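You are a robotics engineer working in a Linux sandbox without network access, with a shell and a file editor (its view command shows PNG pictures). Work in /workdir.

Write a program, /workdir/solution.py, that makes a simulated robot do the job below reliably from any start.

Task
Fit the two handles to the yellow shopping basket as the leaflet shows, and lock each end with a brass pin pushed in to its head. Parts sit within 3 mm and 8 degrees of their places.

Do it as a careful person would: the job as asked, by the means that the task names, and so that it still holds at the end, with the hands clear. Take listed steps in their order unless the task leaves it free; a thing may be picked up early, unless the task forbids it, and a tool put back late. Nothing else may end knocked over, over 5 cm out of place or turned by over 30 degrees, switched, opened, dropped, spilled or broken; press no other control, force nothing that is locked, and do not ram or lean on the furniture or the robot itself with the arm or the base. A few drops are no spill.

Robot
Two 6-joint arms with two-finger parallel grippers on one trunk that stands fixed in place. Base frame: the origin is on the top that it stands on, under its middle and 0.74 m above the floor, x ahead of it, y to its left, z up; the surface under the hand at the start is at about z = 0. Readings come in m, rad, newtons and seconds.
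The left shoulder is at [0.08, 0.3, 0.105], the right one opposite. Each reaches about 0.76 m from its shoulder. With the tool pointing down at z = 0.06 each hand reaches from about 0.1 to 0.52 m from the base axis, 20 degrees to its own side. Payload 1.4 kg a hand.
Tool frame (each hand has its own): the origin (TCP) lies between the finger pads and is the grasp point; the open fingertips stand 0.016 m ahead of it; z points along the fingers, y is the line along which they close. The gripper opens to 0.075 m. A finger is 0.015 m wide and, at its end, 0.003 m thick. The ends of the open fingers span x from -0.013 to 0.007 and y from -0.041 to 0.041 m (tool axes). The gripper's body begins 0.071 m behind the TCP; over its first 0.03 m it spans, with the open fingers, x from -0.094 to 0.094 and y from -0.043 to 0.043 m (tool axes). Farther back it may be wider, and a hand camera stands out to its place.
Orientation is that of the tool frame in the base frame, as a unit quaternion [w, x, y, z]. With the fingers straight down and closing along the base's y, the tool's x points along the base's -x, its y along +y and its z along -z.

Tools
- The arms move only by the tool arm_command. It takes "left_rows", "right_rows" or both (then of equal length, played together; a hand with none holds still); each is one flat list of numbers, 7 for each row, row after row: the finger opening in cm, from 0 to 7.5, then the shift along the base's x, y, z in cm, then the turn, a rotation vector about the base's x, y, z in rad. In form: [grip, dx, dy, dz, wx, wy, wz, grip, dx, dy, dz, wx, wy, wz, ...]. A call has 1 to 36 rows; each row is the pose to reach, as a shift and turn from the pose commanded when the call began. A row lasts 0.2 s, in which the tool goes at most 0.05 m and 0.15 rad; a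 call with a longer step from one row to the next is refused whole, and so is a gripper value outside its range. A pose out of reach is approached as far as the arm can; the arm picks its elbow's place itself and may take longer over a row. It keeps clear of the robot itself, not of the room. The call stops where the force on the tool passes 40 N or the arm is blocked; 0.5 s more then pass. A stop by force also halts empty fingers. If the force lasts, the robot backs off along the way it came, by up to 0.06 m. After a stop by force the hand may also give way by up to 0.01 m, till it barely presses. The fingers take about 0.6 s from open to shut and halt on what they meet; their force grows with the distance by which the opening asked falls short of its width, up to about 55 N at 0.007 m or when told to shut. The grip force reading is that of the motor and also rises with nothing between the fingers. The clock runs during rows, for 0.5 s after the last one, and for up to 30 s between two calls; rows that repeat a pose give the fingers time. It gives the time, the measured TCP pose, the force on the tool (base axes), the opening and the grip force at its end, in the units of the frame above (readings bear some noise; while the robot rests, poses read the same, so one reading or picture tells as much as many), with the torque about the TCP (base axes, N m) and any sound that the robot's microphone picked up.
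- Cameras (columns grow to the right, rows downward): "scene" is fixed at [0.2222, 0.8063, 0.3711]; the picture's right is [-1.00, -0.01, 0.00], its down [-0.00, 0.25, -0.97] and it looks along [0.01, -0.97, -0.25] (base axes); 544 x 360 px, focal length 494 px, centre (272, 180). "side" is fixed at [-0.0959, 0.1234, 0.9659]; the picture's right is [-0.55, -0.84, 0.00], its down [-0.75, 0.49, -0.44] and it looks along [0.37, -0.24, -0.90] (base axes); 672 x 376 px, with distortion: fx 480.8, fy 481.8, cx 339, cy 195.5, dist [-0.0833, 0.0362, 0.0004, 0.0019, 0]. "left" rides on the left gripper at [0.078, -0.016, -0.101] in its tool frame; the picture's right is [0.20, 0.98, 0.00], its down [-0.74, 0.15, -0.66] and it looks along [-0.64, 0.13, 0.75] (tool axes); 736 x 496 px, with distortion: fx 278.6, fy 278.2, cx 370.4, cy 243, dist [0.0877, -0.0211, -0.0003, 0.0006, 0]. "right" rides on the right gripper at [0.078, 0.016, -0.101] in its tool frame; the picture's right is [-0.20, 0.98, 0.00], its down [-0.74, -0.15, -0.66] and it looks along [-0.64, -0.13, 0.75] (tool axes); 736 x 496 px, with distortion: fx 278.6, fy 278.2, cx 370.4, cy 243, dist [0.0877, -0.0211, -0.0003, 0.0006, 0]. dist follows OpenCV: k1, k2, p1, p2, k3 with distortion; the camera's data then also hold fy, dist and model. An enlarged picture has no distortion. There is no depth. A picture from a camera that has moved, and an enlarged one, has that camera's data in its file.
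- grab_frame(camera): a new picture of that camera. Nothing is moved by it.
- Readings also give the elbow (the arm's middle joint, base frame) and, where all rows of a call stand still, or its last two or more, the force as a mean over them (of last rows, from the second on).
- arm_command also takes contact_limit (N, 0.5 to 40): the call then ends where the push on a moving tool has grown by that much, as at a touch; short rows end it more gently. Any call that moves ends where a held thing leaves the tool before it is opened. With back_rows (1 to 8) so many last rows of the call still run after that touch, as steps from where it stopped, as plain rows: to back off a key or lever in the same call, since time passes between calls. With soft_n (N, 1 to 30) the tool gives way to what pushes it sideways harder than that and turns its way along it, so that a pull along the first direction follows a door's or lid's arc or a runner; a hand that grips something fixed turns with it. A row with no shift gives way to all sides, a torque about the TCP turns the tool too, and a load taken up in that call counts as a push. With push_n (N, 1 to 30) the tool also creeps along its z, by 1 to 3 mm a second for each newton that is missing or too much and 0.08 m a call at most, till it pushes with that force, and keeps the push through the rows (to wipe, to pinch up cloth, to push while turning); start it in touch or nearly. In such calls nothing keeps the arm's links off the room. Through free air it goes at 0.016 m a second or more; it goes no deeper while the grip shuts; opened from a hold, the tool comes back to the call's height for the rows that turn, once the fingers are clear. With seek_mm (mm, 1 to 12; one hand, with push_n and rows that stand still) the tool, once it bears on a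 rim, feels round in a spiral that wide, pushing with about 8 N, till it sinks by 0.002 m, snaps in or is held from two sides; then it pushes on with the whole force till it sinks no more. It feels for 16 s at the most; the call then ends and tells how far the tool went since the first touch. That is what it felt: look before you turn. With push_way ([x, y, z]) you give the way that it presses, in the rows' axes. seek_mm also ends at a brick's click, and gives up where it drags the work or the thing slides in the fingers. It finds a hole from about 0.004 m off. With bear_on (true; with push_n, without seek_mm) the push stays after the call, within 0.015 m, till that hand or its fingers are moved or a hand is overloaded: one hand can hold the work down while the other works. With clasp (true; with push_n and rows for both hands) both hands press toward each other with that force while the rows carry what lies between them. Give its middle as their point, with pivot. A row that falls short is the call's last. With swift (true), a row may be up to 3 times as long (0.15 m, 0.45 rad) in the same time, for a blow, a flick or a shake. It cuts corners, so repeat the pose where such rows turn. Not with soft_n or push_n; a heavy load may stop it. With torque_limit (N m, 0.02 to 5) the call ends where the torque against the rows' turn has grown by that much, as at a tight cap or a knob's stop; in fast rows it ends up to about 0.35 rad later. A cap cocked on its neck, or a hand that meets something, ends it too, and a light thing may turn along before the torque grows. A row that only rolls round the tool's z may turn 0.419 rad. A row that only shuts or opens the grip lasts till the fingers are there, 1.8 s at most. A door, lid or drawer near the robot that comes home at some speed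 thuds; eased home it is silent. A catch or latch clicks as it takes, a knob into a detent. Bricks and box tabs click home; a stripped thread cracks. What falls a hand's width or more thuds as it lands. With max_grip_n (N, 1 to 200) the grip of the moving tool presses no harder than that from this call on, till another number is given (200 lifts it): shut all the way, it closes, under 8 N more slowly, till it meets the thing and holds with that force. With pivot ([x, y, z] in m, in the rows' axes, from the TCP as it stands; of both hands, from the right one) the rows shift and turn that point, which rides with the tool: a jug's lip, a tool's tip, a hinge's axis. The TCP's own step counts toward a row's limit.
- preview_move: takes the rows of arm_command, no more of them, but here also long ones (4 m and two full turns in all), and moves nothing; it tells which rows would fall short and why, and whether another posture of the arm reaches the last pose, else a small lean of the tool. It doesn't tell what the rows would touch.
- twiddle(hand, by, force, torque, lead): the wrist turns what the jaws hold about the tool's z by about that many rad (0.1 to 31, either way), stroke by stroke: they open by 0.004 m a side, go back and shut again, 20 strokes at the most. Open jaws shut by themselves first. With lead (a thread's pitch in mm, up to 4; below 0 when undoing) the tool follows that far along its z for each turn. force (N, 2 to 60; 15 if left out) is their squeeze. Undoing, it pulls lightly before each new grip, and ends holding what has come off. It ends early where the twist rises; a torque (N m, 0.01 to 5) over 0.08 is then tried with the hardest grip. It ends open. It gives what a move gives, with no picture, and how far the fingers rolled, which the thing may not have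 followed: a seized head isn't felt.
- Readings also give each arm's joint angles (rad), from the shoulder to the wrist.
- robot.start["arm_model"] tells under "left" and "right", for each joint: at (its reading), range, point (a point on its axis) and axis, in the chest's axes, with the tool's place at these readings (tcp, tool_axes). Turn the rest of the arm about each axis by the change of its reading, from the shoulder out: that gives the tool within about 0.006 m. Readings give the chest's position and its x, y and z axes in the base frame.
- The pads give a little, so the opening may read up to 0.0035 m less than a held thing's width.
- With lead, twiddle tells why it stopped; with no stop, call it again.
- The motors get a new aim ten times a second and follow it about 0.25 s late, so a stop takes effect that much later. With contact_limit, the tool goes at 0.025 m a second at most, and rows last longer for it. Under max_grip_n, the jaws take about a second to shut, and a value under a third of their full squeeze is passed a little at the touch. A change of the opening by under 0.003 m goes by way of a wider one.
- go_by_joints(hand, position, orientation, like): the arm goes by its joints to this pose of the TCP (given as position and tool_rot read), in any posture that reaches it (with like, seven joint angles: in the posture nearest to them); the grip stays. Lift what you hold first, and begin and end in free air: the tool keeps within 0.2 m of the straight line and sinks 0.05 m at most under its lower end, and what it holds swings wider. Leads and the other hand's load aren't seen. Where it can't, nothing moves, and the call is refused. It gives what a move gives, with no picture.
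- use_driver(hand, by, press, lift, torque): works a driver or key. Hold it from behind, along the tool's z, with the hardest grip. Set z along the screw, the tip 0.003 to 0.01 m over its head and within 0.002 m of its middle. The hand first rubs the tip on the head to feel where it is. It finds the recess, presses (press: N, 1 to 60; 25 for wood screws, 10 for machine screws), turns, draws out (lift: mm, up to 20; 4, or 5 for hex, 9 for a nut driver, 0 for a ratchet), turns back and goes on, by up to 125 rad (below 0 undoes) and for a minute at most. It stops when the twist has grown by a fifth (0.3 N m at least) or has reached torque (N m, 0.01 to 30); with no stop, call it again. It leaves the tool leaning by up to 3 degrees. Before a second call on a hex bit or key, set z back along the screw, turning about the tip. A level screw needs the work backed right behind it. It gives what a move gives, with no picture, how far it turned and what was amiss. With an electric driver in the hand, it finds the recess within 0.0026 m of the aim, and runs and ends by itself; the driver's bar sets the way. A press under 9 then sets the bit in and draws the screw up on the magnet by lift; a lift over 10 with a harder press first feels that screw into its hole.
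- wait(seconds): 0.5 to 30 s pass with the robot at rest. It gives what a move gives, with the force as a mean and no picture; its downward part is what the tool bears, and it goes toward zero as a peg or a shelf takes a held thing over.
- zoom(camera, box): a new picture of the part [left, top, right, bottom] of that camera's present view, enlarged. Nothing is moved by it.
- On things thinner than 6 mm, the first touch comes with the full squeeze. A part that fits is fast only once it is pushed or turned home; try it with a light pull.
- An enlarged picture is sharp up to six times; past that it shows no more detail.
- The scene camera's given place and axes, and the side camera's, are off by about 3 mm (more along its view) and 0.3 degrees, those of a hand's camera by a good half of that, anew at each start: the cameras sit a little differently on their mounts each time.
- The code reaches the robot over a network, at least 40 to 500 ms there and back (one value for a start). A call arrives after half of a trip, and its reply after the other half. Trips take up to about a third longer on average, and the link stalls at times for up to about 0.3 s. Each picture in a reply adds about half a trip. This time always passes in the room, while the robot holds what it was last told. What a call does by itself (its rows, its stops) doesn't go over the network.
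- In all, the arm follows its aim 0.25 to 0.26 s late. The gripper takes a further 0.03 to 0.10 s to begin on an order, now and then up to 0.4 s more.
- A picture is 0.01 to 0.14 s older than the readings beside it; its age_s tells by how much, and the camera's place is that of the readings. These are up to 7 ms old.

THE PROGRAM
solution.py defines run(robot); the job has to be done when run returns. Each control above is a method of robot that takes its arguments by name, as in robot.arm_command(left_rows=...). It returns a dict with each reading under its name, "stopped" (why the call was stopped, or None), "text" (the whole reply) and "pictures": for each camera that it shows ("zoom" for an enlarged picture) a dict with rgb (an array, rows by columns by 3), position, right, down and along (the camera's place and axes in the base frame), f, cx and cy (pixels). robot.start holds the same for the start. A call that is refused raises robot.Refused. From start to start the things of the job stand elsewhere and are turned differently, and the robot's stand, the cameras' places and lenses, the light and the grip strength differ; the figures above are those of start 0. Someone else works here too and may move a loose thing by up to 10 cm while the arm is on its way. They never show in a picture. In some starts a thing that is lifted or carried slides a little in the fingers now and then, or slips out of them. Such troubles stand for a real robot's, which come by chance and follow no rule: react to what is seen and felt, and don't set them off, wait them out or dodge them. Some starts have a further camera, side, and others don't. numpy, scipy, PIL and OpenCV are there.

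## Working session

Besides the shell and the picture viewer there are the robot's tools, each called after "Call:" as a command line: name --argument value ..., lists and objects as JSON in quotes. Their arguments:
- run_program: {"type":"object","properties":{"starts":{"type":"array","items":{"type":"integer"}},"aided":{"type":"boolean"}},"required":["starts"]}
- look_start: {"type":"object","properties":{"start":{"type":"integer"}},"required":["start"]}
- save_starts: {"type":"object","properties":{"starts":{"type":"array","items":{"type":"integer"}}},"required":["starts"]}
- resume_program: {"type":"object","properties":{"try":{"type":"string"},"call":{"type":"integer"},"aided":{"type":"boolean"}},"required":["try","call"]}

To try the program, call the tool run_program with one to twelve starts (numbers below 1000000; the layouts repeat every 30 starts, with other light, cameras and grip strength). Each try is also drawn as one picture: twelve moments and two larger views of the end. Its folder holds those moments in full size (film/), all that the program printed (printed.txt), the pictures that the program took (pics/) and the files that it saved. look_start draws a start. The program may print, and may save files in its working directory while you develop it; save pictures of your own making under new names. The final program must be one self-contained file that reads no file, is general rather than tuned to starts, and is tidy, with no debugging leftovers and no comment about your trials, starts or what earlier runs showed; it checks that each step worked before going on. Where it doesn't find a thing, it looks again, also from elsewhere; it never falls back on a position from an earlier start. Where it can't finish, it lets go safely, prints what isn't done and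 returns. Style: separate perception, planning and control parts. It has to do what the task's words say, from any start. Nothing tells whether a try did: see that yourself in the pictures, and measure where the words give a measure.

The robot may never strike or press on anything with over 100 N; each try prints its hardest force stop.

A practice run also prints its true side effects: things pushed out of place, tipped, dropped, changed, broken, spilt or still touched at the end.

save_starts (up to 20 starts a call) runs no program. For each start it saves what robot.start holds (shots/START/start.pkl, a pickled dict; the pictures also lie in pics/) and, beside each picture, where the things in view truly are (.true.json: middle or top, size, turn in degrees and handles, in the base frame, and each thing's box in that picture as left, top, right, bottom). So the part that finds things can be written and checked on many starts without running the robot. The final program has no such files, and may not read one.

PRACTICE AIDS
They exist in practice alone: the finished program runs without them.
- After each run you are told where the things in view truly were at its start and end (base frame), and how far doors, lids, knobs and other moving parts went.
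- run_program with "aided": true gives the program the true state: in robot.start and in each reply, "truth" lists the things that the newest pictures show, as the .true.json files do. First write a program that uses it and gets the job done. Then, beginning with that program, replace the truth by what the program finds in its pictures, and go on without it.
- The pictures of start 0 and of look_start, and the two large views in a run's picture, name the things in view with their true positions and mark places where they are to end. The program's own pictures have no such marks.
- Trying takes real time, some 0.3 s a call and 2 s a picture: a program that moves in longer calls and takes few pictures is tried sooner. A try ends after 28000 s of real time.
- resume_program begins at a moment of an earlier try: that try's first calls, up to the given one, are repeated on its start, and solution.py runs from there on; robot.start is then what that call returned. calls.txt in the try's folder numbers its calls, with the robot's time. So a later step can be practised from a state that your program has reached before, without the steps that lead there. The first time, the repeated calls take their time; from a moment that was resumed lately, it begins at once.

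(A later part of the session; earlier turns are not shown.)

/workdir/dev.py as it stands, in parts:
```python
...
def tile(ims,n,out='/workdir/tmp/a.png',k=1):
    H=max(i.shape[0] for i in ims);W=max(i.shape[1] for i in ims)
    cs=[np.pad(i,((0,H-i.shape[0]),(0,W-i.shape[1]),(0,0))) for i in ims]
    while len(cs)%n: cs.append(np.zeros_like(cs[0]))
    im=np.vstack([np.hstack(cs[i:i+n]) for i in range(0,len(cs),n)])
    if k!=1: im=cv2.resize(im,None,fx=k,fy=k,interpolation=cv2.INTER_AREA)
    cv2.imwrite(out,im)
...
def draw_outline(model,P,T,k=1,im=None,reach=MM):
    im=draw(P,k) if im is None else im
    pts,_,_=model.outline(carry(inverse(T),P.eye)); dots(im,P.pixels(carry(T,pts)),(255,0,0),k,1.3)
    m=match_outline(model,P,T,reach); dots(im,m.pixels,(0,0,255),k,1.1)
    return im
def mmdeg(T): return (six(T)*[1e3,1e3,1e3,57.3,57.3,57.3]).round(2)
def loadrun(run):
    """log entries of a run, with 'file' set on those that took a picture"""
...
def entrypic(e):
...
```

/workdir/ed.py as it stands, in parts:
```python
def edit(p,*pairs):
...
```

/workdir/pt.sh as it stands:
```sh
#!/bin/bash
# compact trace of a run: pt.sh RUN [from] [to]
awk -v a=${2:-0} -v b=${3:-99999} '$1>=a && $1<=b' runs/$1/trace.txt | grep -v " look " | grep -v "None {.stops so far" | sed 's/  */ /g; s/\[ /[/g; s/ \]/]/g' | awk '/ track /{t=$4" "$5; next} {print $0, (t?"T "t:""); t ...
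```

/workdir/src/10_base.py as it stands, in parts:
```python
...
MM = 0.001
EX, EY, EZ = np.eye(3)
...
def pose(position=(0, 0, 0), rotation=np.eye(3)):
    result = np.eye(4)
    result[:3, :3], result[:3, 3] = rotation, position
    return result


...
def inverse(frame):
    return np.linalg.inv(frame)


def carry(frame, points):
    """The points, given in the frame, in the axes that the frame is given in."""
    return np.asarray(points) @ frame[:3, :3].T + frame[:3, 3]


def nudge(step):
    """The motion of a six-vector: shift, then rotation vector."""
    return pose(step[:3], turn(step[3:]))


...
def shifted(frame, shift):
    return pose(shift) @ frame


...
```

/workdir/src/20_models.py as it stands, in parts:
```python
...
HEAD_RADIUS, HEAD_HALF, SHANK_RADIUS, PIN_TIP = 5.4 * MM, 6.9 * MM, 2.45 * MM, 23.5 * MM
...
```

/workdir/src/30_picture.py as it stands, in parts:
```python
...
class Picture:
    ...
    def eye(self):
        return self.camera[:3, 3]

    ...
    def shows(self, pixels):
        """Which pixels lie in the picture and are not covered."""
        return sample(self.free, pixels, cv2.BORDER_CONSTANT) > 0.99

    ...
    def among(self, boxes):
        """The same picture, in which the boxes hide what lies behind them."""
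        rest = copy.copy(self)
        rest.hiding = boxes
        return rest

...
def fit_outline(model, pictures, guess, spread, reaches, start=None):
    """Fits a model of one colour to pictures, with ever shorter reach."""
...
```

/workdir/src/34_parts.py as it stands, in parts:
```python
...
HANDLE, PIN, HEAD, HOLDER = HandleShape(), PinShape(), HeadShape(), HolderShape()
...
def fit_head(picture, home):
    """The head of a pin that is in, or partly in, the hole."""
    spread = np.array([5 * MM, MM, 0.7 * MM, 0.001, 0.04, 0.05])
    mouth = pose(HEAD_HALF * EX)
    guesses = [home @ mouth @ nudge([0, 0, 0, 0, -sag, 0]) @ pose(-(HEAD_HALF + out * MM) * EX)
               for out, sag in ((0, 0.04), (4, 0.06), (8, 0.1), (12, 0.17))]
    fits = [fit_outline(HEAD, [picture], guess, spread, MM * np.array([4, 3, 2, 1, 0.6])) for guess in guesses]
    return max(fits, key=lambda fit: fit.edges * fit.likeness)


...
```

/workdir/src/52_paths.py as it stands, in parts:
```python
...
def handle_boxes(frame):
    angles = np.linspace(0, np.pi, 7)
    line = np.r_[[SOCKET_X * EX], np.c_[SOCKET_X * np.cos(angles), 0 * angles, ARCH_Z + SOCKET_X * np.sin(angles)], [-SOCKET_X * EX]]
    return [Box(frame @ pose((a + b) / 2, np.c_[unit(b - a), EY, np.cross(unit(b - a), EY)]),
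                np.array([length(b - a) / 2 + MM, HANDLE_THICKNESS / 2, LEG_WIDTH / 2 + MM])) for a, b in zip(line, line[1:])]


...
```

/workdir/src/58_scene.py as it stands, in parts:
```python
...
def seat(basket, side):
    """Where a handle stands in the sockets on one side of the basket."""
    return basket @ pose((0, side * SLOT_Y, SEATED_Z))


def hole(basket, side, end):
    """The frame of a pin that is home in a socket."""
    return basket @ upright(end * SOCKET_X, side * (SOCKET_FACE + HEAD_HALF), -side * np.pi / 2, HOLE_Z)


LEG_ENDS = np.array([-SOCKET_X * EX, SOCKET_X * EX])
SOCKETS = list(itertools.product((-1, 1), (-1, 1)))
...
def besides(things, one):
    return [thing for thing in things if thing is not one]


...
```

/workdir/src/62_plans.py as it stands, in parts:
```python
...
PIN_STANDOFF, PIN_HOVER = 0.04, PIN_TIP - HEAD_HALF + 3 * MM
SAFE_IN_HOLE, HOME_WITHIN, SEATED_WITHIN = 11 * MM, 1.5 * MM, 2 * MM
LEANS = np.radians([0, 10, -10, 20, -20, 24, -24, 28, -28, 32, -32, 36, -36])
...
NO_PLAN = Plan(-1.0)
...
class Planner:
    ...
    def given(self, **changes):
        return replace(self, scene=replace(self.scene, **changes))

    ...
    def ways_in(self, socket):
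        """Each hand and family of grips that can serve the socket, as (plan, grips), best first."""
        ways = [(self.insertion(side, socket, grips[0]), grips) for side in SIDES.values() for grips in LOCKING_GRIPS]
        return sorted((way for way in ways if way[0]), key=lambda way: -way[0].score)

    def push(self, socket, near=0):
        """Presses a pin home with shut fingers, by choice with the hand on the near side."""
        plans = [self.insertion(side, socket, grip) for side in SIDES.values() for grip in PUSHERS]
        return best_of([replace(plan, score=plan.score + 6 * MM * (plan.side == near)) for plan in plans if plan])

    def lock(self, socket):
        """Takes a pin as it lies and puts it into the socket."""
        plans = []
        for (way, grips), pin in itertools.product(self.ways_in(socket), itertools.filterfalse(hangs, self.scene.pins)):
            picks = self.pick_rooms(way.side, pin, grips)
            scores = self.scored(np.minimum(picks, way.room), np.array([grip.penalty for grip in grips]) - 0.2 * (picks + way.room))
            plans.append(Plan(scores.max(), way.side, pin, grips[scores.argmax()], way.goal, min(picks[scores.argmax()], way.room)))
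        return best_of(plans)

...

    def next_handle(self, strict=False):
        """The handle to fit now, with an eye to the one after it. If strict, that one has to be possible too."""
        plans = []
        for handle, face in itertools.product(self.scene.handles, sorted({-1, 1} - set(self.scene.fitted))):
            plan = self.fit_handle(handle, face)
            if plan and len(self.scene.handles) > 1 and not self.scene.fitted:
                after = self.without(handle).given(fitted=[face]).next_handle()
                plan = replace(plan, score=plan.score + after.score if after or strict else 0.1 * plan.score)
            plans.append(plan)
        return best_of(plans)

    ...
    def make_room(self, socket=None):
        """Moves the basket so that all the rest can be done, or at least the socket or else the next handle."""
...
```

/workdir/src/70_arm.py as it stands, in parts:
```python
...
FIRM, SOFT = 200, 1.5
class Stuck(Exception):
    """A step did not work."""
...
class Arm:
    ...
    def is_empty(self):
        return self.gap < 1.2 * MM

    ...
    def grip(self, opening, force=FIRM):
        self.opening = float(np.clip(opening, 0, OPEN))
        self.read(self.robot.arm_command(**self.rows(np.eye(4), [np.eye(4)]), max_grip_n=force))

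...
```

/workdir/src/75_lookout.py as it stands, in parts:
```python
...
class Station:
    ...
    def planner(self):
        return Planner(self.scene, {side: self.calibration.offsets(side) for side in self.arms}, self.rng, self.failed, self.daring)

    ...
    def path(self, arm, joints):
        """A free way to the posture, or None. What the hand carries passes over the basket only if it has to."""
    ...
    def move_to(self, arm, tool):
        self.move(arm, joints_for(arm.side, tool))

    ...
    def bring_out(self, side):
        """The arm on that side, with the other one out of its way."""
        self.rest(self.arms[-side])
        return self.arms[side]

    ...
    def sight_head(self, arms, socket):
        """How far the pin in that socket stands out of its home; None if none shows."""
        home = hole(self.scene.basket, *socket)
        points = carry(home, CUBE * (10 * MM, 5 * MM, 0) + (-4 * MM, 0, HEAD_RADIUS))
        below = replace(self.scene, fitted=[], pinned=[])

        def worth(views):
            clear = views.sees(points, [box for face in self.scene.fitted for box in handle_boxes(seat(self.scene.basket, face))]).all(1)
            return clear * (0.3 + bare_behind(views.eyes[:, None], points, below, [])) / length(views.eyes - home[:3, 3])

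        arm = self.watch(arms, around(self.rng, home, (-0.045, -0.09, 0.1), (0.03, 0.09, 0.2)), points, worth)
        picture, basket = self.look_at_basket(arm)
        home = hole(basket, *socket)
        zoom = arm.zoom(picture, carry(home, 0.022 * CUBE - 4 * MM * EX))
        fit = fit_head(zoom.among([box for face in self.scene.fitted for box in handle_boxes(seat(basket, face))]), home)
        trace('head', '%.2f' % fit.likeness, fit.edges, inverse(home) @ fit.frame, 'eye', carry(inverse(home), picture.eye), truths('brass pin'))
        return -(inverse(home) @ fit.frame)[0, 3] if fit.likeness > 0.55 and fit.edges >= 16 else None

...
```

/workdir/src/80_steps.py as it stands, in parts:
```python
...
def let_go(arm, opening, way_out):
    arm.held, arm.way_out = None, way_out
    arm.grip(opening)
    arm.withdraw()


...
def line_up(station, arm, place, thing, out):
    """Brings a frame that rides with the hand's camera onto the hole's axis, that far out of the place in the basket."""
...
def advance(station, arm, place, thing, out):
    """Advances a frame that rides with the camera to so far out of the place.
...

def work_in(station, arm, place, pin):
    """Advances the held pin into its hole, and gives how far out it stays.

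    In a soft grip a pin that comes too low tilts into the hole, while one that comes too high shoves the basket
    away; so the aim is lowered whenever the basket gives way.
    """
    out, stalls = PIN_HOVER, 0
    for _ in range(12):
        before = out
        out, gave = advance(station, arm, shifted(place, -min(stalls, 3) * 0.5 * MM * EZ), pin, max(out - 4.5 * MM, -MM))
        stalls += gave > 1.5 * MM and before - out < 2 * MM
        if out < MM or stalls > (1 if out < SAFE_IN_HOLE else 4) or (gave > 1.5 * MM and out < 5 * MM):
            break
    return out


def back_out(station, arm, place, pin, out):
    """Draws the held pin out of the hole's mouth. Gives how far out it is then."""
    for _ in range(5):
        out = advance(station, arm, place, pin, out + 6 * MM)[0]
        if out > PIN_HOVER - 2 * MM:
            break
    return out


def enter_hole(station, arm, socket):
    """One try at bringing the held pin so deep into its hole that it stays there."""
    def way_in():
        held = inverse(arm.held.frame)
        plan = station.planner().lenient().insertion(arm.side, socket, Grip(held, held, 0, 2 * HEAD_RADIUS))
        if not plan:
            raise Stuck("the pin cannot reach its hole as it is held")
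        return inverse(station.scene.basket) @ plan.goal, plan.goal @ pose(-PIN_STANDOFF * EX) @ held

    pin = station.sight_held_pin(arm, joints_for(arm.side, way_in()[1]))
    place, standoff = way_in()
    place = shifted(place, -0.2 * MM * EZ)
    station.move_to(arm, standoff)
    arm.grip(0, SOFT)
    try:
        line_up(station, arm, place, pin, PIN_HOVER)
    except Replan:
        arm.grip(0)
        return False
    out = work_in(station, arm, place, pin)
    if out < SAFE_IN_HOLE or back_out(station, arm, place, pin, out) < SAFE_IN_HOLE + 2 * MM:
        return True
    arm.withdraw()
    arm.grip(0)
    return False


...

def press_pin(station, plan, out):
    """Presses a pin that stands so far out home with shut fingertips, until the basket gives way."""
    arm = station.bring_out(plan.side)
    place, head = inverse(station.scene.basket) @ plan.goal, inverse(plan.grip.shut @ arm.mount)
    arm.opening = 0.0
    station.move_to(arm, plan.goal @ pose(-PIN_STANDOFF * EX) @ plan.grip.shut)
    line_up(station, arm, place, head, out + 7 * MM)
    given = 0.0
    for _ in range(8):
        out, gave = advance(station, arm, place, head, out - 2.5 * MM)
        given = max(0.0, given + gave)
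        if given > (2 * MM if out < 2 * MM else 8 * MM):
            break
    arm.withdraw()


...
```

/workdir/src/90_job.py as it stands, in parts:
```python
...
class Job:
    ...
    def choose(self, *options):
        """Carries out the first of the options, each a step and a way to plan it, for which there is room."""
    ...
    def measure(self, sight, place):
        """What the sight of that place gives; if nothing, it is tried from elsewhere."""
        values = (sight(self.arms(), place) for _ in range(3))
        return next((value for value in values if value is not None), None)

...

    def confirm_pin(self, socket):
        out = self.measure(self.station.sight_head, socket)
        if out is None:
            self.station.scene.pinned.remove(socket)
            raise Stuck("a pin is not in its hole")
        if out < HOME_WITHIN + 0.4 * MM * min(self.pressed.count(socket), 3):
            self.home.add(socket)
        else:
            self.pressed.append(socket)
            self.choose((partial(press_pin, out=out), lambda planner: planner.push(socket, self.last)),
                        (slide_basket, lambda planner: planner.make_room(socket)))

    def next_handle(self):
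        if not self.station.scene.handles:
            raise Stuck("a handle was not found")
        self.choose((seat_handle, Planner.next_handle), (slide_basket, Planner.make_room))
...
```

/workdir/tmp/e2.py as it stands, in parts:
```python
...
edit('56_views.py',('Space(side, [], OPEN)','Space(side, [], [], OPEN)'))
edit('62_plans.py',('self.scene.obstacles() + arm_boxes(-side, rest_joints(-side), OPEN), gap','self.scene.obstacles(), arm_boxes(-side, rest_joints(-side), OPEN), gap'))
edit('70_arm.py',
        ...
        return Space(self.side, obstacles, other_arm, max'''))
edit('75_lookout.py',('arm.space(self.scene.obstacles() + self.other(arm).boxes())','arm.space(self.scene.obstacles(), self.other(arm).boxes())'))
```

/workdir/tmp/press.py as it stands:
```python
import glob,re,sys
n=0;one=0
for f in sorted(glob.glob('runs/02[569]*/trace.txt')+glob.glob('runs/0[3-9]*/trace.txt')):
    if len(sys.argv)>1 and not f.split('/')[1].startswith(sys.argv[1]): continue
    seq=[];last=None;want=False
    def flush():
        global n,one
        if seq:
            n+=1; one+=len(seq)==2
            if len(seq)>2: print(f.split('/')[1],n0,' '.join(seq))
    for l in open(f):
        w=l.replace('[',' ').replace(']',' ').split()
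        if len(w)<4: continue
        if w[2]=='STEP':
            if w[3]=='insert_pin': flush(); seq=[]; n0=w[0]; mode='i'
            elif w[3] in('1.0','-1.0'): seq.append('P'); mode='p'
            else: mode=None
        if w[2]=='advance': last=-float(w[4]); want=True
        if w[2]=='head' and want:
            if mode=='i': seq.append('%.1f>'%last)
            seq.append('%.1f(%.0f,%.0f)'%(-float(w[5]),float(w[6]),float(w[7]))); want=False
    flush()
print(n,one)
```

```bash
cd /workdir; W=170 ./pt.sh 029_start41 200 330; cat src/30_picture.py | sed -n 130,242p
```

```text
203 line up [-2.6 -0.9 -0.5] [((-51, 110, 87), 91)] 
205 line up [0.2 -0.6 -0.2] [((-50, 107, 87), 91)] 
208 advance 15.1 [-16.2 -0.6 -0.7 0.5 -0.2 0.4] gave 0.6 [-0.5 2.4 -0.2] [((-50, 105, 87), 91)] 
211 advance 11.7 [-14.7 0.4 0.3 0.4 0.1 -0.2] gave 2.0 [0.4 4.9 1.9] [((-49, 103, 89), 90)] 
214 advance 10.2 [-14.2 1.2 0.6 0.6 -0.3 -1.2] gave 3.9 [0. 1.5 1.5] [((-49, 102, 89), 90)] 
217 advance 9.7 [-12. 0.9 0.7 0.5 0.2 -0.5] gave 1.4 [-0.4 1.6 2.1] [((-50, 100, 89), 91)] 
220 advance 7.5 [-11.3 1. -2.6 0.7 -0.7 -1.3] gave 4.8 [0.1 2.2 1.4] [((-48, 100, 87), 98)] 
223 advance 6.8 [-10.8 0.9 -2.3 0. -0.8 -0.8] gave 4.3 [0.1 5.4 1.] [((-49, 99, 87), 99)] 
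228 head 1.00 53 [-10.5 1.8 -3.1 0.4 -9.4 -4.3] eye [0.0147 -0.0869 0.1703] [((-49, 99, 87), 102)] 
228 STEP -1.0 room 0.015 [-12.4 0. 13.5 180. -0. 0.] penalty 0.0 0.007 
230 no basket 0.00 0 
232 line up [-1.8 -1.3 -3.8] [((-49, 99, 87), 102)] 
236 line up [-0.6 0.4 1.4] [((-49, 99, 87), 102)] 
240 line up [0.3 -0.9 -1.] [((-49, 99, 87), 102)] 
244 line up [0.6 -0.6 -0.5] [((-49, 99, 87), 102)] 
248 advance 8.0 [-12.9 -0.4 -0.9 0.2 -0.3 -0.2] gave 4.6 [0.4 5.8 0.8] [((-48, 98, 87), 102)] 
250 advance 10.4 [-12.9 0. -1. 0.2 -0.4 -0.4] gave 2.2 [0.2 2. 1.2] [((-48, 98, 87), 102)] 
252 advance 10.4 [-12.9 1. -0.2 0.3 -0.7 -0.8] gave 1.8 [-0.1 1.9 -0.5] [((-48, 99, 87), 101)] 
256 head 1.00 53 [-10.3 2.5 -2.7 0.5 -8.8 -5.8] eye [0.0077 -0.0869 0.1598] [((-48, 99, 87), 101)] 
256 STEP -1.0 room 0.015 [-12.4 0. 13.5 180. -0. 0.] penalty 0.0 0.007 
258 no basket 0.00 0 
260 line up [-0.8 -1.5 -2.1] [((-48, 99, 87), 101)] 
263 line up [-0.1 -0.5 -0.2] [((-48, 99, 87), 101)] 
268 advance 7.8 [-12.7 -0.3 -0.8 0.1 -0.3 -0.6] gave 5.6 [0. 3.2 0.4] [((-48, 99, 87), 101)] 
270 advance 10.2 [-12.7 0.9 -0.6 0.1 -0.4 -0.8] gave 1.7 [0.6 2.5 0.6] [((-48, 98, 87), 101)] 
272 advance 10.2 [-12.6 2.1 -0.4 -0.1 -0.3 -0.5] gave 2.3 [0. -2.8 -2.4] [((-49, 99, 87), 101)] 
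276 head 1.00 53 [-10.4 3.2 -3.4 0.8 -10.2 -9.4] eye [0.0061 0.0098 0.1467] [((-49, 99, 87), 101)] 
276 STEP -1.0 room 0.015 [-12.4 0. 13.5 180. -0. 0.] penalty 0.0 0.007 
278 no basket 0.00 0 
280 line up [-0.9 -2. -2.9] [((-49, 99, 87), 101)] 
284 line up [0. 0.4 -0.] [((-49, 99, 87), 101)] 
289 advance 7.9 [-12.6 0.8 -0.8 0.1 -0.1 -0.8] gave 3.1 [0.8 6.4 0.9] [((-48, 99, 87), 101)] 
291 advance 10.1 [-12.5 1.9 -0.2 0.1 -0.3 -1.4] gave 3.2 [0.4 2.6 0.5] [((-48, 100, 87), 100)] 
293 advance 10.0 [-12.5 2.3 -0.6 0.2 -0. -1.] gave 3.2 [-0.2 1.2 0.6] [((-49, 98, 87), 101)] 
297 head 1.00 53 [-10.1 3. -2.7 0.7 -8.6 -8.2] eye [0.0121 -0.0844 0.1903] [((-49, 98, 87), 101)] 
297 STEP -1.0 room 0.015 [-12.4 0. 13.5 180. -0. 0.] penalty 0.0 0.007 
299 no basket 0.00 0 
301 line up [-0.6 -3.4 -3.6] [((-49, 98, 87), 101)] 
303 line up [-0.2 -0.6 -0.9] [((-49, 98, 87), 101)] 
305 line up [-0.2 -0.1 0.1] [((-49, 98, 87), 101)] 
310 advance 7.6 [-12.4 2.2 0.4 0.4 0.3 -1.] gave 4.1 [0.1 2.9 0.9] [((-48, 99, 87), 101)] 
312 advance 9.9 [-12.5 2.3 -0.8 0.2 0.1 -0.7] gave 3.7 [0.1 -0.3 0.1] [((-48, 99, 87), 102)] 
314 advance 10.0 [-12.5 2.8 -0.5 0.1 -0.2 -1.4] gave 2.1 [0.1 4.2 0.4] [((-48, 100, 87), 102)] 
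318 head 1.00 53 [-10. 3.3 -2.8 0.7 -9. -8.8] eye [0.0097 -0.0631 0.1783] [((-48, 100, 87), 101)] 
318 STEP -1.0 room 0.015 [-12.4 0. 13.5 180. -0. 0.] penalty 0.0 0.007 
320 no basket 0.00 0 
322 line up [-2. -0.9 -2.8] [((-48, 100, 87), 101)] 
324 line up [0.5 0.7 -0.] [((-48, 100, 87), 101)] 
328 advance 7.5 [-12.5 0.5 -0. 0.6 0.2 -0.8] gave 3.8 [-0.1 2.3 0.2] [((-49, 99, 87), 101)] 
330 advance 10.0 [-12.4 1.4 0.2 0. 0.4 -0.6] gave 1.2 [1.5 4.2 1.6] [((-47, 99, 87), 101)] 


def table_colour(rgb):
    red, blue = np.moveaxis(tint(rgb), -1, 0)
    return ramp(np.hypot(red + 0.21, blue + 0.19), 0.17, 0.11)


# =============================================================================
# Perception: fitting a model's edges to pictures
# =============================================================================

@dataclass
class Matches:
    """Model points, each with the line in the picture on which it was found."""
    picture: Picture
    points: np.ndarray
    pixels: np.ndarray
    normals: np.ndarray
    tolerance: float = 1.0
    tried: int = 0

    def misses(self, frame):
        """Distances from the lines, in units of the tolerance."""
        return np.sum((self.picture.pixels(carry(frame, self.points)) - self.pixels) * self.normals, -1) / self.tolerance


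@dataclass
class Fit:
    """A pose in base axes, how well its six parts are known, and how well the model agreed."""
    frame: np.ndarray
    information: np.ndarray = field(default_factory=lambda: np.zeros((6, 6)))
    likeness: float = 0.0
    edges: int = 0


def edge_normals(picture, frame, points, tangents, outward):
    """Pixels of edge points, the edges' normals in the picture, and pixels per metre across them."""
    pixels, along, across = (picture.pixels(carry(frame, points + 1e-4 * step)) for step in (0, tangents, outward))
    normals = unit(along - pixels)[:, ::-1] * (1, -1)
    scale = np.sum((across - pixels) * normals, -1) / 1e-4
    return pixels, normals * np.sign(scale)[:, None], np.abs(scale)


def profiles(picture, pixels, normals, reach, stride=1.0):
    """Colours along each normal, out to so many strides, smoothed along the edge."""
    steps = stride * np.arange(-reach, reach + 1)[None, :, None]
    line = pixels[:, None] + steps * normals[:, None]
    sideways = stride * (normals[:, ::-1] * (1, -1))[:, None]
    return sum(sample(picture.rgb, line + shift * sideways) for shift in (-1, 0, 1)) / 3


def sides(values, width):
    """Means of the values just before and just after each place of a profile."""
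    total = np.cumsum(np.concatenate([0 * values[:, :1], values], 1), 1)
    count = values.shape[1]
    before = total[:, width:count - width] - total[:, :count - 2 * width]
    after = total[:, 2 * width + 1:] - total[:, width + 1:count - width + 1]
    return before / width, after / width


def halfway(colours, index, span=2):
    """Where between samples the colour has gone half the way from one side to the other."""
    window = np.take_along_axis(colours, (index[:, None] + np.arange(-span, span + 1))[..., None], 1)
    change = window[:, -1] - window[:, 0]
    share = np.einsum("nkc,nc->nk", window - window[:, :1], change) / np.maximum(np.sum(change ** 2, -1), 1)[:, None]
    return index + span - (np.clip(share, 0, 1).sum(1) - 0.5)


def solve_pose(frame, matches, guess, spread):
    """The pose that puts the model points on their lines; it leans on the guess by the six spreads."""
    prior = np.diag(1 / np.square(spread)) if np.ndim(spread) == 1 else np.linalg.inv(spread)
    for _ in range(4):
        misses = np.concatenate([m.misses(frame) for m in matches])
        slopes = np.column_stack([np.concatenate([m.misses(frame @ nudge(1e-5 * step)) for m in matches]) - misses
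                                  for step in np.eye(6)]) / 1e-5
        weights = 1 / (1 + misses ** 2) ** 2
        information = slopes.T @ (slopes * weights[:, None]) + prior
        frame = frame @ nudge(-np.linalg.solve(information, slopes.T @ (weights * misses) + prior @ six(inverse(guess) @ frame)))
    return frame, information


def match_outline(model, picture, frame, reach):
    """Looks, within the reach (m) of each point of the model's outline, for where its colour ends."""
    points, tangents, outward = model.outline(carry(inverse(frame), picture.eye))
    pixels, normals, _ = edge_normals(picture, frame, points, tangents, outward)
    use = picture.sees(carry(frame, points))
    points, pixels, normals = points[use], pixels[use], normals[use]
    if not use.any():
        return Matches(picture, points, pixels, normals)
    scale = picture.focal[0] / np.median(length(carry(frame, points) - picture.eye))
    stride = max(1.0, reach * scale / 12, 0.2 * MM * scale)
    far = int(np.ceil(max(reach * scale / stride, 2)))
    colours = profiles(picture, pixels, normals, far + 3, stride)
    inside, outside = sides(model.colour(colours), 3)
    before, after = sides(np.log(colours[:, 1:-1] + 14), 2)
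    sharp = np.minimum(length(after - before), 0.6)
    score = (inside - 0.8 * outside) * (0.2 + sharp) * (1 - 0.3 * (np.arange(-far, far + 1) / far) ** 2)
    places = pixels + normals * stride * (halfway(colours, score.argmax(1) + 3) - far - 3)[:, None]
    found = (score.max(1) > 0.12) & picture.shows(places)
    return Matches(picture, points[found], places[found], normals[found],
                   max(0.6, 0.25 * MM * scale, 0.4 * reach * scale), int(use.sum()))


def fit_outline(model, pictures, guess, spread, reaches, start=None):
    """Fits a model of one colour to pictures, with ever shorter reach."""
    frame = guess if start is None else start
    for reach in reaches:
        found = [match_outline(model, picture, frame, reach) for picture in pictures]
        if sum(len(m.points) for m in found) < 8:
            return Fit(guess)
        frame, information = solve_pose(frame, found, guess, spread)
    edges = sum(int(np.sum(np.abs(m.misses(frame)) < 1.5)) for m in found)
    return Fit(frame, information, edges / sum(m.tried for m in found), edges)
```

```bash
cd /workdir; python tmp/press.py; cat dev.py; cat v.py
```

```text
025_start13 220 2.5> 2.4(-0,-1) 0.5(-0,-0)
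025_start13 324 2.0> 1.6(-0,-0) 0.4(0,-0)
025_start14 277 6.0> 5.9(0,-1) 3.6(1,-1) 1.1(1,-0)
025_start16 379 4.0> 3.9(-1,-1) 0.2(0,-0) 0.7(0,-1)
025_start8 198 4.5> 3.1(1,-1) 0.6(1,-1)
025_start9 538 1.9> 1.6(-0,-0) 0.2(0,-1)
026_start11 186 4.7> 5.6(1,-1) P 2.4(1,-1) P 0.4(1,-0)
026_start11 291 3.1> 2.2(-0,-0) P 0.4(-0,-1)
026_start19 223 2.1> 3.0(0,-1) P 0.1(-0,-1)
026_start19 400 1.9> 1.8(-0,-0) P 0.5(0,-0)
026_start20 213 1.9> 2.7(-0,-1) P 0.5(0,-1)
026_start20 435 7.6> 7.8(0,-3) P 1.5(-1,-0)
026_start21 234 4.0> 4.4(-0,-1) P 0.3(0,-0)
026_start21 338 1.2> 1.6(-1,-1) P 0.4(0,-1)
026_start22 381 3.9> 4.0(-0,-1) P 0.2(0,-0)
026_start23 218 3.5> 3.5(-0,-1) P 0.2(0,-0)
026_start23 485 0.4> 0.3(0,-0) P 0.8(-0,-0)
026_start24 233 6.5> 6.6(0,-1) P 5.5(1,-1) P 0.6(1,-0)
026_start25 166 3.6> 3.8(-0,-1) P 0.4(-0,-0)
026_start25 425 1.5> 1.9(1,-1) P 0.4(1,-1)
026_start27 167 6.5> 5.1(-0,-2) P 0.4(-0,-1)
026_start27 296 2.0> 2.4(-0,-0) P 0.2(0,-1)
026_start29 269 2.5> 3.1(-1,-1) P 0.5(-0,-0)
029_start30 227 1.1> 3.0(-0,-0) P 0.4(-0,-1)
029_start33 389 2.0> 2.2(-0,-1) P P 0.2(0,-0)
029_start33 629 6.4> 10.0(-2,-4) P 10.3(-3,-3) P -2.2(1,-0)
029_start35 407 1.8> 2.0(0,-1) P 0.4(-0,-0)
029_start36 426 2.0> 2.9(-0,-1) P 0.5(-0,-1)
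029_start40 150 10.0> 9.6(0,-2) P 8.2(1,-2) P 6.8(1,-1) P 5.0(1,-1) P 1.2(0,-1)
029_start40 548 5.6> 5.4(0,-1) P -0.4(0,-0)
029_start41 178 10.8> 10.5(2,-3) P 10.3(2,-3) P 10.4(3,-3) P 10.1(3,-3) P 10.0(3,-3) P 9.8(3,-3) P 9.8(4,-2) P 10.5(3,-2) P 9.7(3,-2) P 9.8(3,-1) P -0.0(0,-0)
029_start41 916 1.5> 2.1(-0,-0) P 0.7(-0,-0)
029_start42 165 7.4> 7.4(-1,-2) P 3.5(1,-1) P 1.7(0,-0)
029_start44 263 1.9> 2.4(0,-0) P 0.4(0,-0)
029_start49 398 2.7> 3.3(-0,-1) P 0.4(0,-0)
029_start51 548 2.4> 3.0(0,-0) P 0.6(0,-0)
117 81
import glob,json,pickle,os,sys
for f in sorted(glob.glob('/workdir/src/*.py')): exec(compile(open(f).read(),f,'exec'))
np.set_printoptions(precision=4,suppress=True,linewidth=160)
def loadpic(run,n):
    f=glob.glob(f'{run}/pics/{n:03d}_*.json')[0]; P=json.load(open(f))
    P['rgb']=cv2.imread(f[:-5]+'.png')[:,:,::-1].copy(); return Picture(P)
def bgr(p): return np.clip(p.rgb[:,:,::-1],0,255).astype(np.uint8).copy()
def tile(ims,n,out='/workdir/tmp/a.png',k=1):
    H=max(i.shape[0] for i in ims);W=max(i.shape[1] for i in ims)
    cs=[np.pad(i,((0,H-i.shape[0]),(0,W-i.shape[1]),(0,0))) for i in ims]
    while len(cs)%n: cs.append(np.zeros_like(cs[0]))
    im=np.vstack([np.hstack(cs[i:i+n]) for i in range(0,len(cs),n)])
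    if k!=1: im=cv2.resize(im,None,fx=k,fy=k,interpolation=cv2.INTER_AREA)
    cv2.imwrite(out,im)
def dots(im,uv,col,k=1,r=1):
    for u,v in np.reshape(uv,(-1,2)):
        if abs(u)<5000 and abs(v)<5000: cv2.circle(im,(int(((u+.5)*k-.5)*16),int(((v+.5)*k-.5)*16)),int(r*16),col,-1,cv2.LINE_AA,4)
def toolpose(d,h):
    q=d[h+'_tool_rot']; return pose(d[h+'_position'],Rotation.from_quat([*q[1:],q[0]]).as_matrix())
def draw(P,k=1):
    im=bgr(P); im[P.free==0]=im[P.free==0]//2+np.array([60,0,0],np.uint8)
    return cv2.resize(im,None,fx=k,fy=k,interpolation=cv2.INTER_CUBIC) if k!=1 else im
def draw_basket(P,T,k=1,im=None):
    im=draw(P,k) if im is None else im
    m=WEAVE_MODEL.match(P,T,1.5*MM); dots(im,P.pixels(carry(T,m.points)),(0,0,255),k,1)
    for lo,hi in socket_boxes(): dots(im,P.pixels(carry(T,np.array(list(itertools.product(*zip(lo,hi)))))),(255,0,255),k,1.2)
    return im
def draw_outline(model,P,T,k=1,im=None,reach=MM):
    im=draw(P,k) if im is None else im
    pts,_,_=model.outline(carry(inverse(T),P.eye)); dots(im,P.pixels(carry(T,pts)),(255,0,0),k,1.3)
    m=match_outline(model,P,T,reach); dots(im,m.pixels,(0,0,255),k,1.1)
    return im
def mmdeg(T): return (six(T)*[1e3,1e3,1e3,57.3,57.3,57.3]).round(2)
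def loadrun(run):
    """log entries of a run, with 'file' set on those that took a picture"""
    run=glob.glob(f'/workdir/runs/{run:03d}_*')[0] if isinstance(run,int) else run
    L=pickle.load(open(run+'/dump.pkl','rb'))
    F=[f for f in sorted(glob.glob(run+'/pics/*.json'),key=lambda f:int(os.path.basename(f).split('_')[0])) if not os.path.basename(f).startswith('000') and 'true' not in f]
    E=[e for e in L if e['name'] in('grab_frame','zoom')]
    F=F[len(F)-len(E):]
    for e,f in zip(E,F): e['file']=f
    return L
def entrypic(e):
    f=e['file']; P=json.load(open(f)); P['rgb']=cv2.imread(f[:-5]+'.png')[:,:,::-1].copy(); h=e['kw']['camera']
    first=sorted(glob.glob(os.path.dirname(f)+f'/*_{h}.png'))[0]
    P=Picture(P,white_balance(cv2.imread(first)[:,:,::-1])); P.h=h
    if h in SIDES:
        P.tool=toolpose(e['read'],h); P.mount=inverse(P.tool)@P.camera; P.gap=e['read'][h+'_finger_gap']
        if e.get('extra'): P.tool,P.mount=e['extra'][h]; P.camera=P.tool@P.mount
        P.cover([carry(P.tool,p) for p in gripper_pieces(P.gap)],0.02)
    return P
def survey(run):
    """plain pictures of a survey run, with the cameras of the final calibration"""
    L=loadrun(run); D=pickle.load(open(run+'/sweep.pkl','rb')); cal=Calibration(); cal.state=D['cal'].copy()
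    for side in(1,-1): cal.state[cal._of(side)][cal.PASSING]=0
    out=[];zooms=[]
    for e in L:
        if e['name'] not in('grab_frame','zoom'): continue
        P=entrypic(e); h=e['kw']['camera']; side=SIDES[h]; raw=Picture(dict(json.load(open(e['file'])),rgb=P.rgb))
        rd=toolpose(e['read'],h); ang=joints_for(side,rd); P.camera=cal.true_tool(side,ang)@inverse(rd)@raw.camera@cal.seat(side)
        o=[k for k in SIDES if k!=h][0]; oj=joints_for(-side,cal.true_tool(-side,joints_for(-side,toolpose(e['read'],o))))
        P.cover([b.corners() for b in arm_boxes(-side,oj,OPEN)+arm_boxes(side,joints_for(side,cal.true_tool(side,ang)),OPEN)[:2]],.02)
        P.note=e['note']; (out if e['name']=='grab_frame' else zooms).append(P)
    truth=[]
    for e in L:
        for x in e['truth'] or []:
            if not any(y['name']==x['name'] and length(np.array(y['centre'])-x['centre'])<.004 for y in truth): truth.append(x)
    return out,zooms,D['basket'],truth

def trace(*a): pass
def truths(*a): pass
class Halt(Exception): pass
def station_at(run,n):
    """a Station as it was just after call n; its robot raises Halt"""
    L=loadrun(run); e=L[n-1]; x=(L[n] if n<len(L) else e)['extra']
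    class R:
        Refused=ValueError
        def __getattr__(s,name):
            def call(**kw): raise Halt(name)
            return call
    r=R(); pics={}
    for h in SIDES:
        f=sorted(glob.glob(f'{run}/pics/*_{h}.png'))[0]; pics[h]=dict(json.load(open(f[:-4]+'.json')),rgb=cv2.imread(f)[:,:,::-1].copy())
    first={}
    for h in SIDES:
        g=next(a for a in L if a['name']=='grab_frame' and a['kw']['camera']==h); first.update({k:v for k,v in g['read'].items() if k.startswith(h)})
        pics[h]=dict(json.load(open(g['file'])),rgb=pics[h]['rgb'])
    r.__dict__['start']=dict(first,pictures=pics); S=Station(r)
    k=x if 'scene' in x else dict(pickle.load(open(run+'/scenes.pkl','rb'))[-1]); d=dict(k['scene']); d['others']=[Box(*b) for b in d['others']]
    S.scene=Scene(**d); S.scene.basket=x['basket']
    for a in S.arms.values():
        a.read(e['read']); a.opening=a.gap
        if a.name in x['held']: a.held=Held(x['held'][a.name],x.get('balls',{}).get(a.name,PIN_BALLS),a.tool,0.04*EZ)
    S.calibration.state=k['cal'] if 'cal' in k else k['state']
    return S
"""v.py RUN:N ... shows the pictures taken at those calls"""
from dev import *
ims=[]; C={}
for a in sys.argv[1:]:
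    if ':' not in a: continue
    r,ns=a.split(':'); L=C.setdefault(r,loadrun('runs/'+r))
    for n in ns.split(','):
        e=[e for e in L if e['n']<=int(n) and e.get('file')][-1]; im=bgr(entrypic(e)); cv2.putText(im,f"{r} {e['n']}",(5,20),0,.7,(0,0,255),2); ims.append(im)
k=[a for a in sys.argv[1:] if ':' not in a]
tile(ims,int(k[0]) if k else 3,k=float(k[1]) if len(k)>1 else .66)
```

```bash
cd /workdir; cat ed.py; cat > tmp/fh.py <<'E'
import sys; sys.path.insert(0,'/workdir')
from dev import *
def fit_head2(picture, home):
    spread = np.array([5 * MM, MM, 0.7 * MM, 0.001, 0.04, 0.05])
    mouth = pose(HEAD_HALF * EX)
    guesses = [home @ mouth @ nudge([0, 0, 0, 0, -sag, yaw]) @ pose(-(HEAD_HALF + out * MM) * EX)
               for out, sag, yaw in ((0, 0.04, 0), (4, 0.06, 0), (8, 0.1, 0), (12, 0.17, 0), (11, 0.2, 0.18), (11, 0.2, -0.18))]
    fits = [fit_outline(HEAD, [picture], guess, spread, MM * np.array([4, 3, 2, 1, 0.6])) for guess in guesses]
    return fits
L=loadrun('runs/029_start33'); ims=[]
for n in (686,722,746,749,752):
    e=L[n-1]; P=entrypic(e); x=(L[n])['extra']; B=x['basket']; sc=x['scene']
    P.camera=x[P.h][0]@x[P.h][1]
    socks=[s for s in e['extra']['scene']['pinned']]; home=hole(B,*socks[-1])
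    P=P.among([box for face in sc['fitted'] for box in handle_boxes(seat(B, face))])
    fits=fit_head2(P,home)
    print(n,[('%.2f'%f.likeness,f.edges) for f in fits]); f=max(fits,key=lambda f:f.edges*f.likeness); print(mmdeg(inverse(home)@f.frame))
    ims.append(draw_outline(HEAD,P,f.frame))
tile(ims,3,k=.6)
E
python tmp/fh.py
```

```text
def edit(p,*pairs):
    p='/workdir/src/'+p; s=open(p).read()
    for a,b in pairs:
        if isinstance(a,tuple):
            i=s.index(a[0]); j=s.index(a[1],i+1) if a[1] else len(s); s=s[:i]+b+s[j:]
        else:
            assert s.count(a)==1,(p,a,s.count(a)); s=s.replace(a,b)
    open(p,'w').write(s)
686 [('0.31', 16), ('0.30', 16), ('0.94', 48), ('1.00', 53), ('1.00', 53), ('0.00', 0)]
[-10.12  -2.25  -3.53  -0.56 -11.68   6.55]
722 [('0.35', 18), ('0.14', 7), ('0.86', 44), ('0.96', 51), ('1.00', 53), ('0.00', 0)]
[-10.39  -3.88  -4.18  -0.01 -11.37  10.36]
746 [('0.25', 13), ('0.12', 6), ('0.18', 10), ('0.15', 8), ('0.94', 48), ('0.00', 0)]
[-11.14  -4.29  -4.05  -0.01 -13.18  11.9 ]
749 [('0.24', 12), ('0.10', 5), ('0.20', 13), ('0.14', 7), ('0.92', 47), ('0.00', 0)]
[-10.96  -4.24  -4.21  -0.07 -13.4   12.79]
752 [('0.25', 13), ('0.12', 6), ('0.19', 13), ('0.14', 7), ('0.96', 49), ('0.00', 0)]
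[-11.1   -4.29  -4.3    0.01 -13.59  12.13]
```

View /workdir/tmp/a.png

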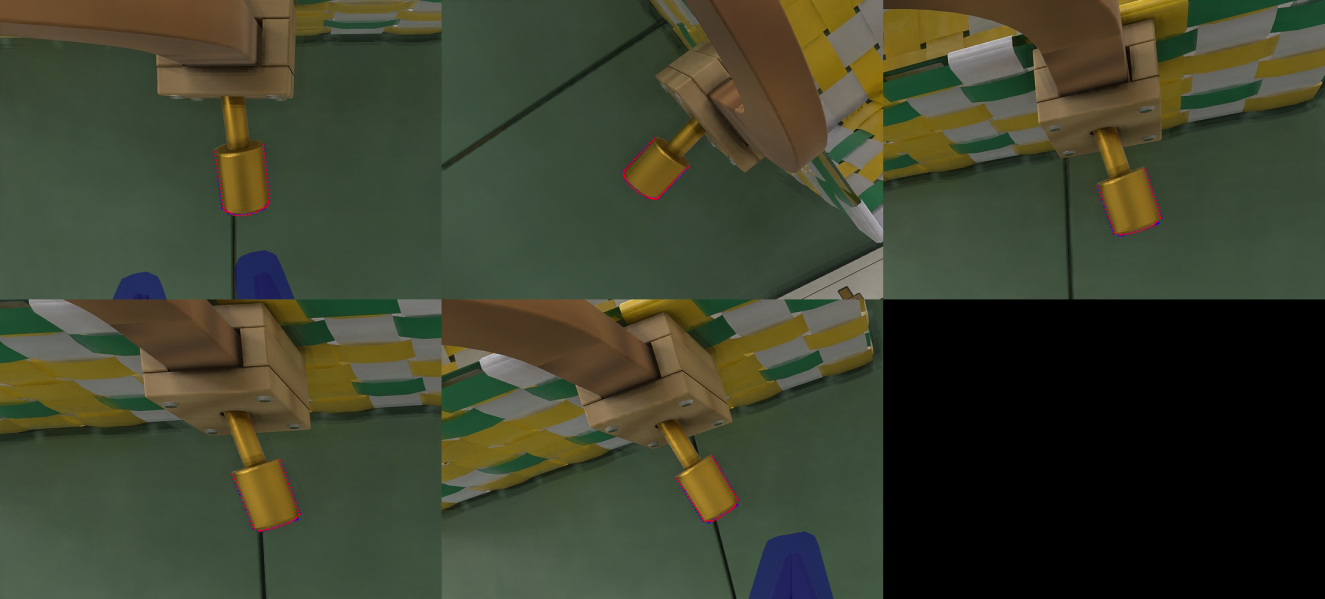

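```bash
cd /workdir; cp -r src old/src_f; cat > tmp/e1.py <<'E'
import sys; sys.path.insert(0,'/workdir')
from ed import edit
edit('34_parts.py',
("""    guesses = [home @ mouth @ nudge([0, 0, 0, 0, -sag, 0]) @ pose(-(HEAD_HALF + out * MM) * EX)
               for out, sag in ((0, 0.04), (4, 0.06), (8, 0.1), (12, 0.17))]""",
"""    guesses = [home @ mouth @ nudge([0, 0, 0, 0, -sag, skew]) @ pose(-(HEAD_HALF + out * MM) * EX)
               for out, sag, skew in ((0, 0.04, 0), (4, 0.06, 0), (8, 0.1, 0), (12, 0.17, 0), (11, 0.2, 0.18), (11, 0.2, -0.18))]"""))
edit('75_lookout.py',
('"""How far the pin in that socket stands out of its home; None if none shows."""','"""The pose, in the basket\'s frame, of the pin in that socket; None if none shows."""'),
("        return -(inverse(home) @ fit.frame)[0, 3] if fit.likeness > 0.55 and fit.edges >= 16 else None","        return inverse(basket) @ fit.frame if fit.likeness > 0.55 and fit.edges >= 16 else None"))
edit('62_plans.py',
("SAFE_IN_HOLE, HOME_WITHIN, SEATED_WITHIN = 11 * MM, 1.5 * MM, 2 * MM",
"""# The same once it is past the mouth, stays in the hole by itself, has entered the handle's leg, and is home.
PAST_MOUTH, SAFE_IN_HOLE, IN_LEG, HOME_WITHIN = 13.5 * MM, 11 * MM, 8 * MM, 1.5 * MM
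SEATED_WITHIN = 2 * MM"""),
("""    def lock(self, socket):""",'''    def regrip(self, socket):
        """Takes hold of the pin that stands out of the socket."""
        return next((way for way, _ in self.given(pinned=besides(self.scene.pinned, socket)).ways_in(socket)), NO_PLAN)

    def lock(self, socket):'''))
edit('80_steps.py',
(("def work_in(","def back_out("),'''def work_in(station, arm, place, pin, out):
    """Advances the held pin into its hole from so far out, and gives how far out it stays.

    At the mouth, a pin in a soft grip that comes too low tilts in, while one that comes too high shoves the basket
    away; so the aim is lowered whenever the basket gives way. Farther in, the aim is varied about the axis.
    """
    lower, varied = iter(MM * np.array([-0.7, -1.2, -1.7, -1.7])), iter(MM * np.array([0.6, 0, -0.6, 1.2, 0.3]))
    lift = -0.2 * MM * (out > PAST_MOUTH)
    for _ in range(14):
        before = out
        out, gave = advance(station, arm, shifted(place, lift * EZ), pin, max(out - 4.5 * MM, -MM))
        if gave > 1.5 * MM and before - out < (2 * MM if out > PAST_MOUTH else MM):
            lift = next(lower if out > PAST_MOUTH else varied, None)
        elif out < PAST_MOUTH < before:
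            lift = 0.0
        if out < MM or lift is None or (gave > 1.5 * MM and out < 5 * MM):
            break
    return out


'''),
("    place = shifted(place, -0.2 * MM * EZ)\n",""),
("    out = work_in(station, arm, place, pin)\n","    out = work_in(station, arm, place, pin, PIN_HOVER)\n"),
(("def press_pin(","    arm.opening = 0.0"),'''def regrip_pin(station, plan, seen):
    """Takes a pin that stands cocked in its hole, at that pose in the basket's frame, by its head and works it in."""
    arm = station.bring_out(plan.side)
    place, pin = inverse(station.scene.basket) @ plan.goal, inverse(plan.grip.shut @ arm.mount)
    out = standing_out(place, seen)
    arm.opening = plan.grip.opening
    station.move_to(arm, plan.goal @ pose(-PIN_STANDOFF * EX) @ plan.grip.shut)
    line_up(station, arm, pose(carry(seen, 0 * EX) + out * place[:3, 0], place[:3, :3]), pin, out)
    arm.grip(0, SOFT)
    if not arm.is_empty():
        work_in(station, arm, place, pin, out)
    let_go(arm, 0.02, arm.way_out)


def press_pin(station, plan, seen):
    """Presses a pin, at that pose in the basket's frame, home with shut fingertips, until the basket gives way."""
    arm = station.bring_out(plan.side)
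    place, head = inverse(station.scene.basket) @ plan.goal, inverse(plan.grip.shut @ arm.mount)
    out = standing_out(place, seen)
'''),
("pose(carry(seen, 0 * EX) + out","pose(seen[:3, 3] + out"))
edit('58_scene.py',
("LEG_ENDS = np.array",'''def standing_out(home, pin):
    return (home - pin)[:3, 3] @ home[:3, 0]


LEG_ENDS = np.array'''),
("    return [thing for thing in things if thing is not one]","    return [thing for thing in things if thing is not one]"))
edit('90_job.py',
(("    def confirm_pin(","    def next_handle("),'''    def confirm_pin(self, socket):
        seen = self.measure(self.station.sight_head, socket)
        if seen is None:
            self.station.scene.pinned.remove(socket)
            raise Stuck("a pin is not in its hole")
        out = standing_out(hole(np.eye(4), *socket), seen)
        if out < HOME_WITHIN + 0.4 * MM * min(self.pressed.count(socket), 3):
            self.home.add(socket)
            return
        options = [(partial(regrip_pin, seen=seen), lambda planner: planner.regrip(socket))] * bool(out > IN_LEG)
        self.pressed.append(socket)
        self.choose(*options, (partial(press_pin, seen=seen), lambda planner: planner.push(socket, self.last)),
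                    (slide_basket, lambda planner: planner.make_room(socket)))

'''))
E
python tmp/e1.py; grep -n "besides" src/*.py
```

```text
src/58_scene.py:28:def besides(things, one):
src/58_scene.py:52:                       handles=besides(self.handles, thing), pins=besides(self.pins, thing))
src/62_plans.py:146:        return next((way for way, _ in self.given(pinned=besides(self.scene.pinned, socket)).ways_in(socket)), NO_PLAN)
```

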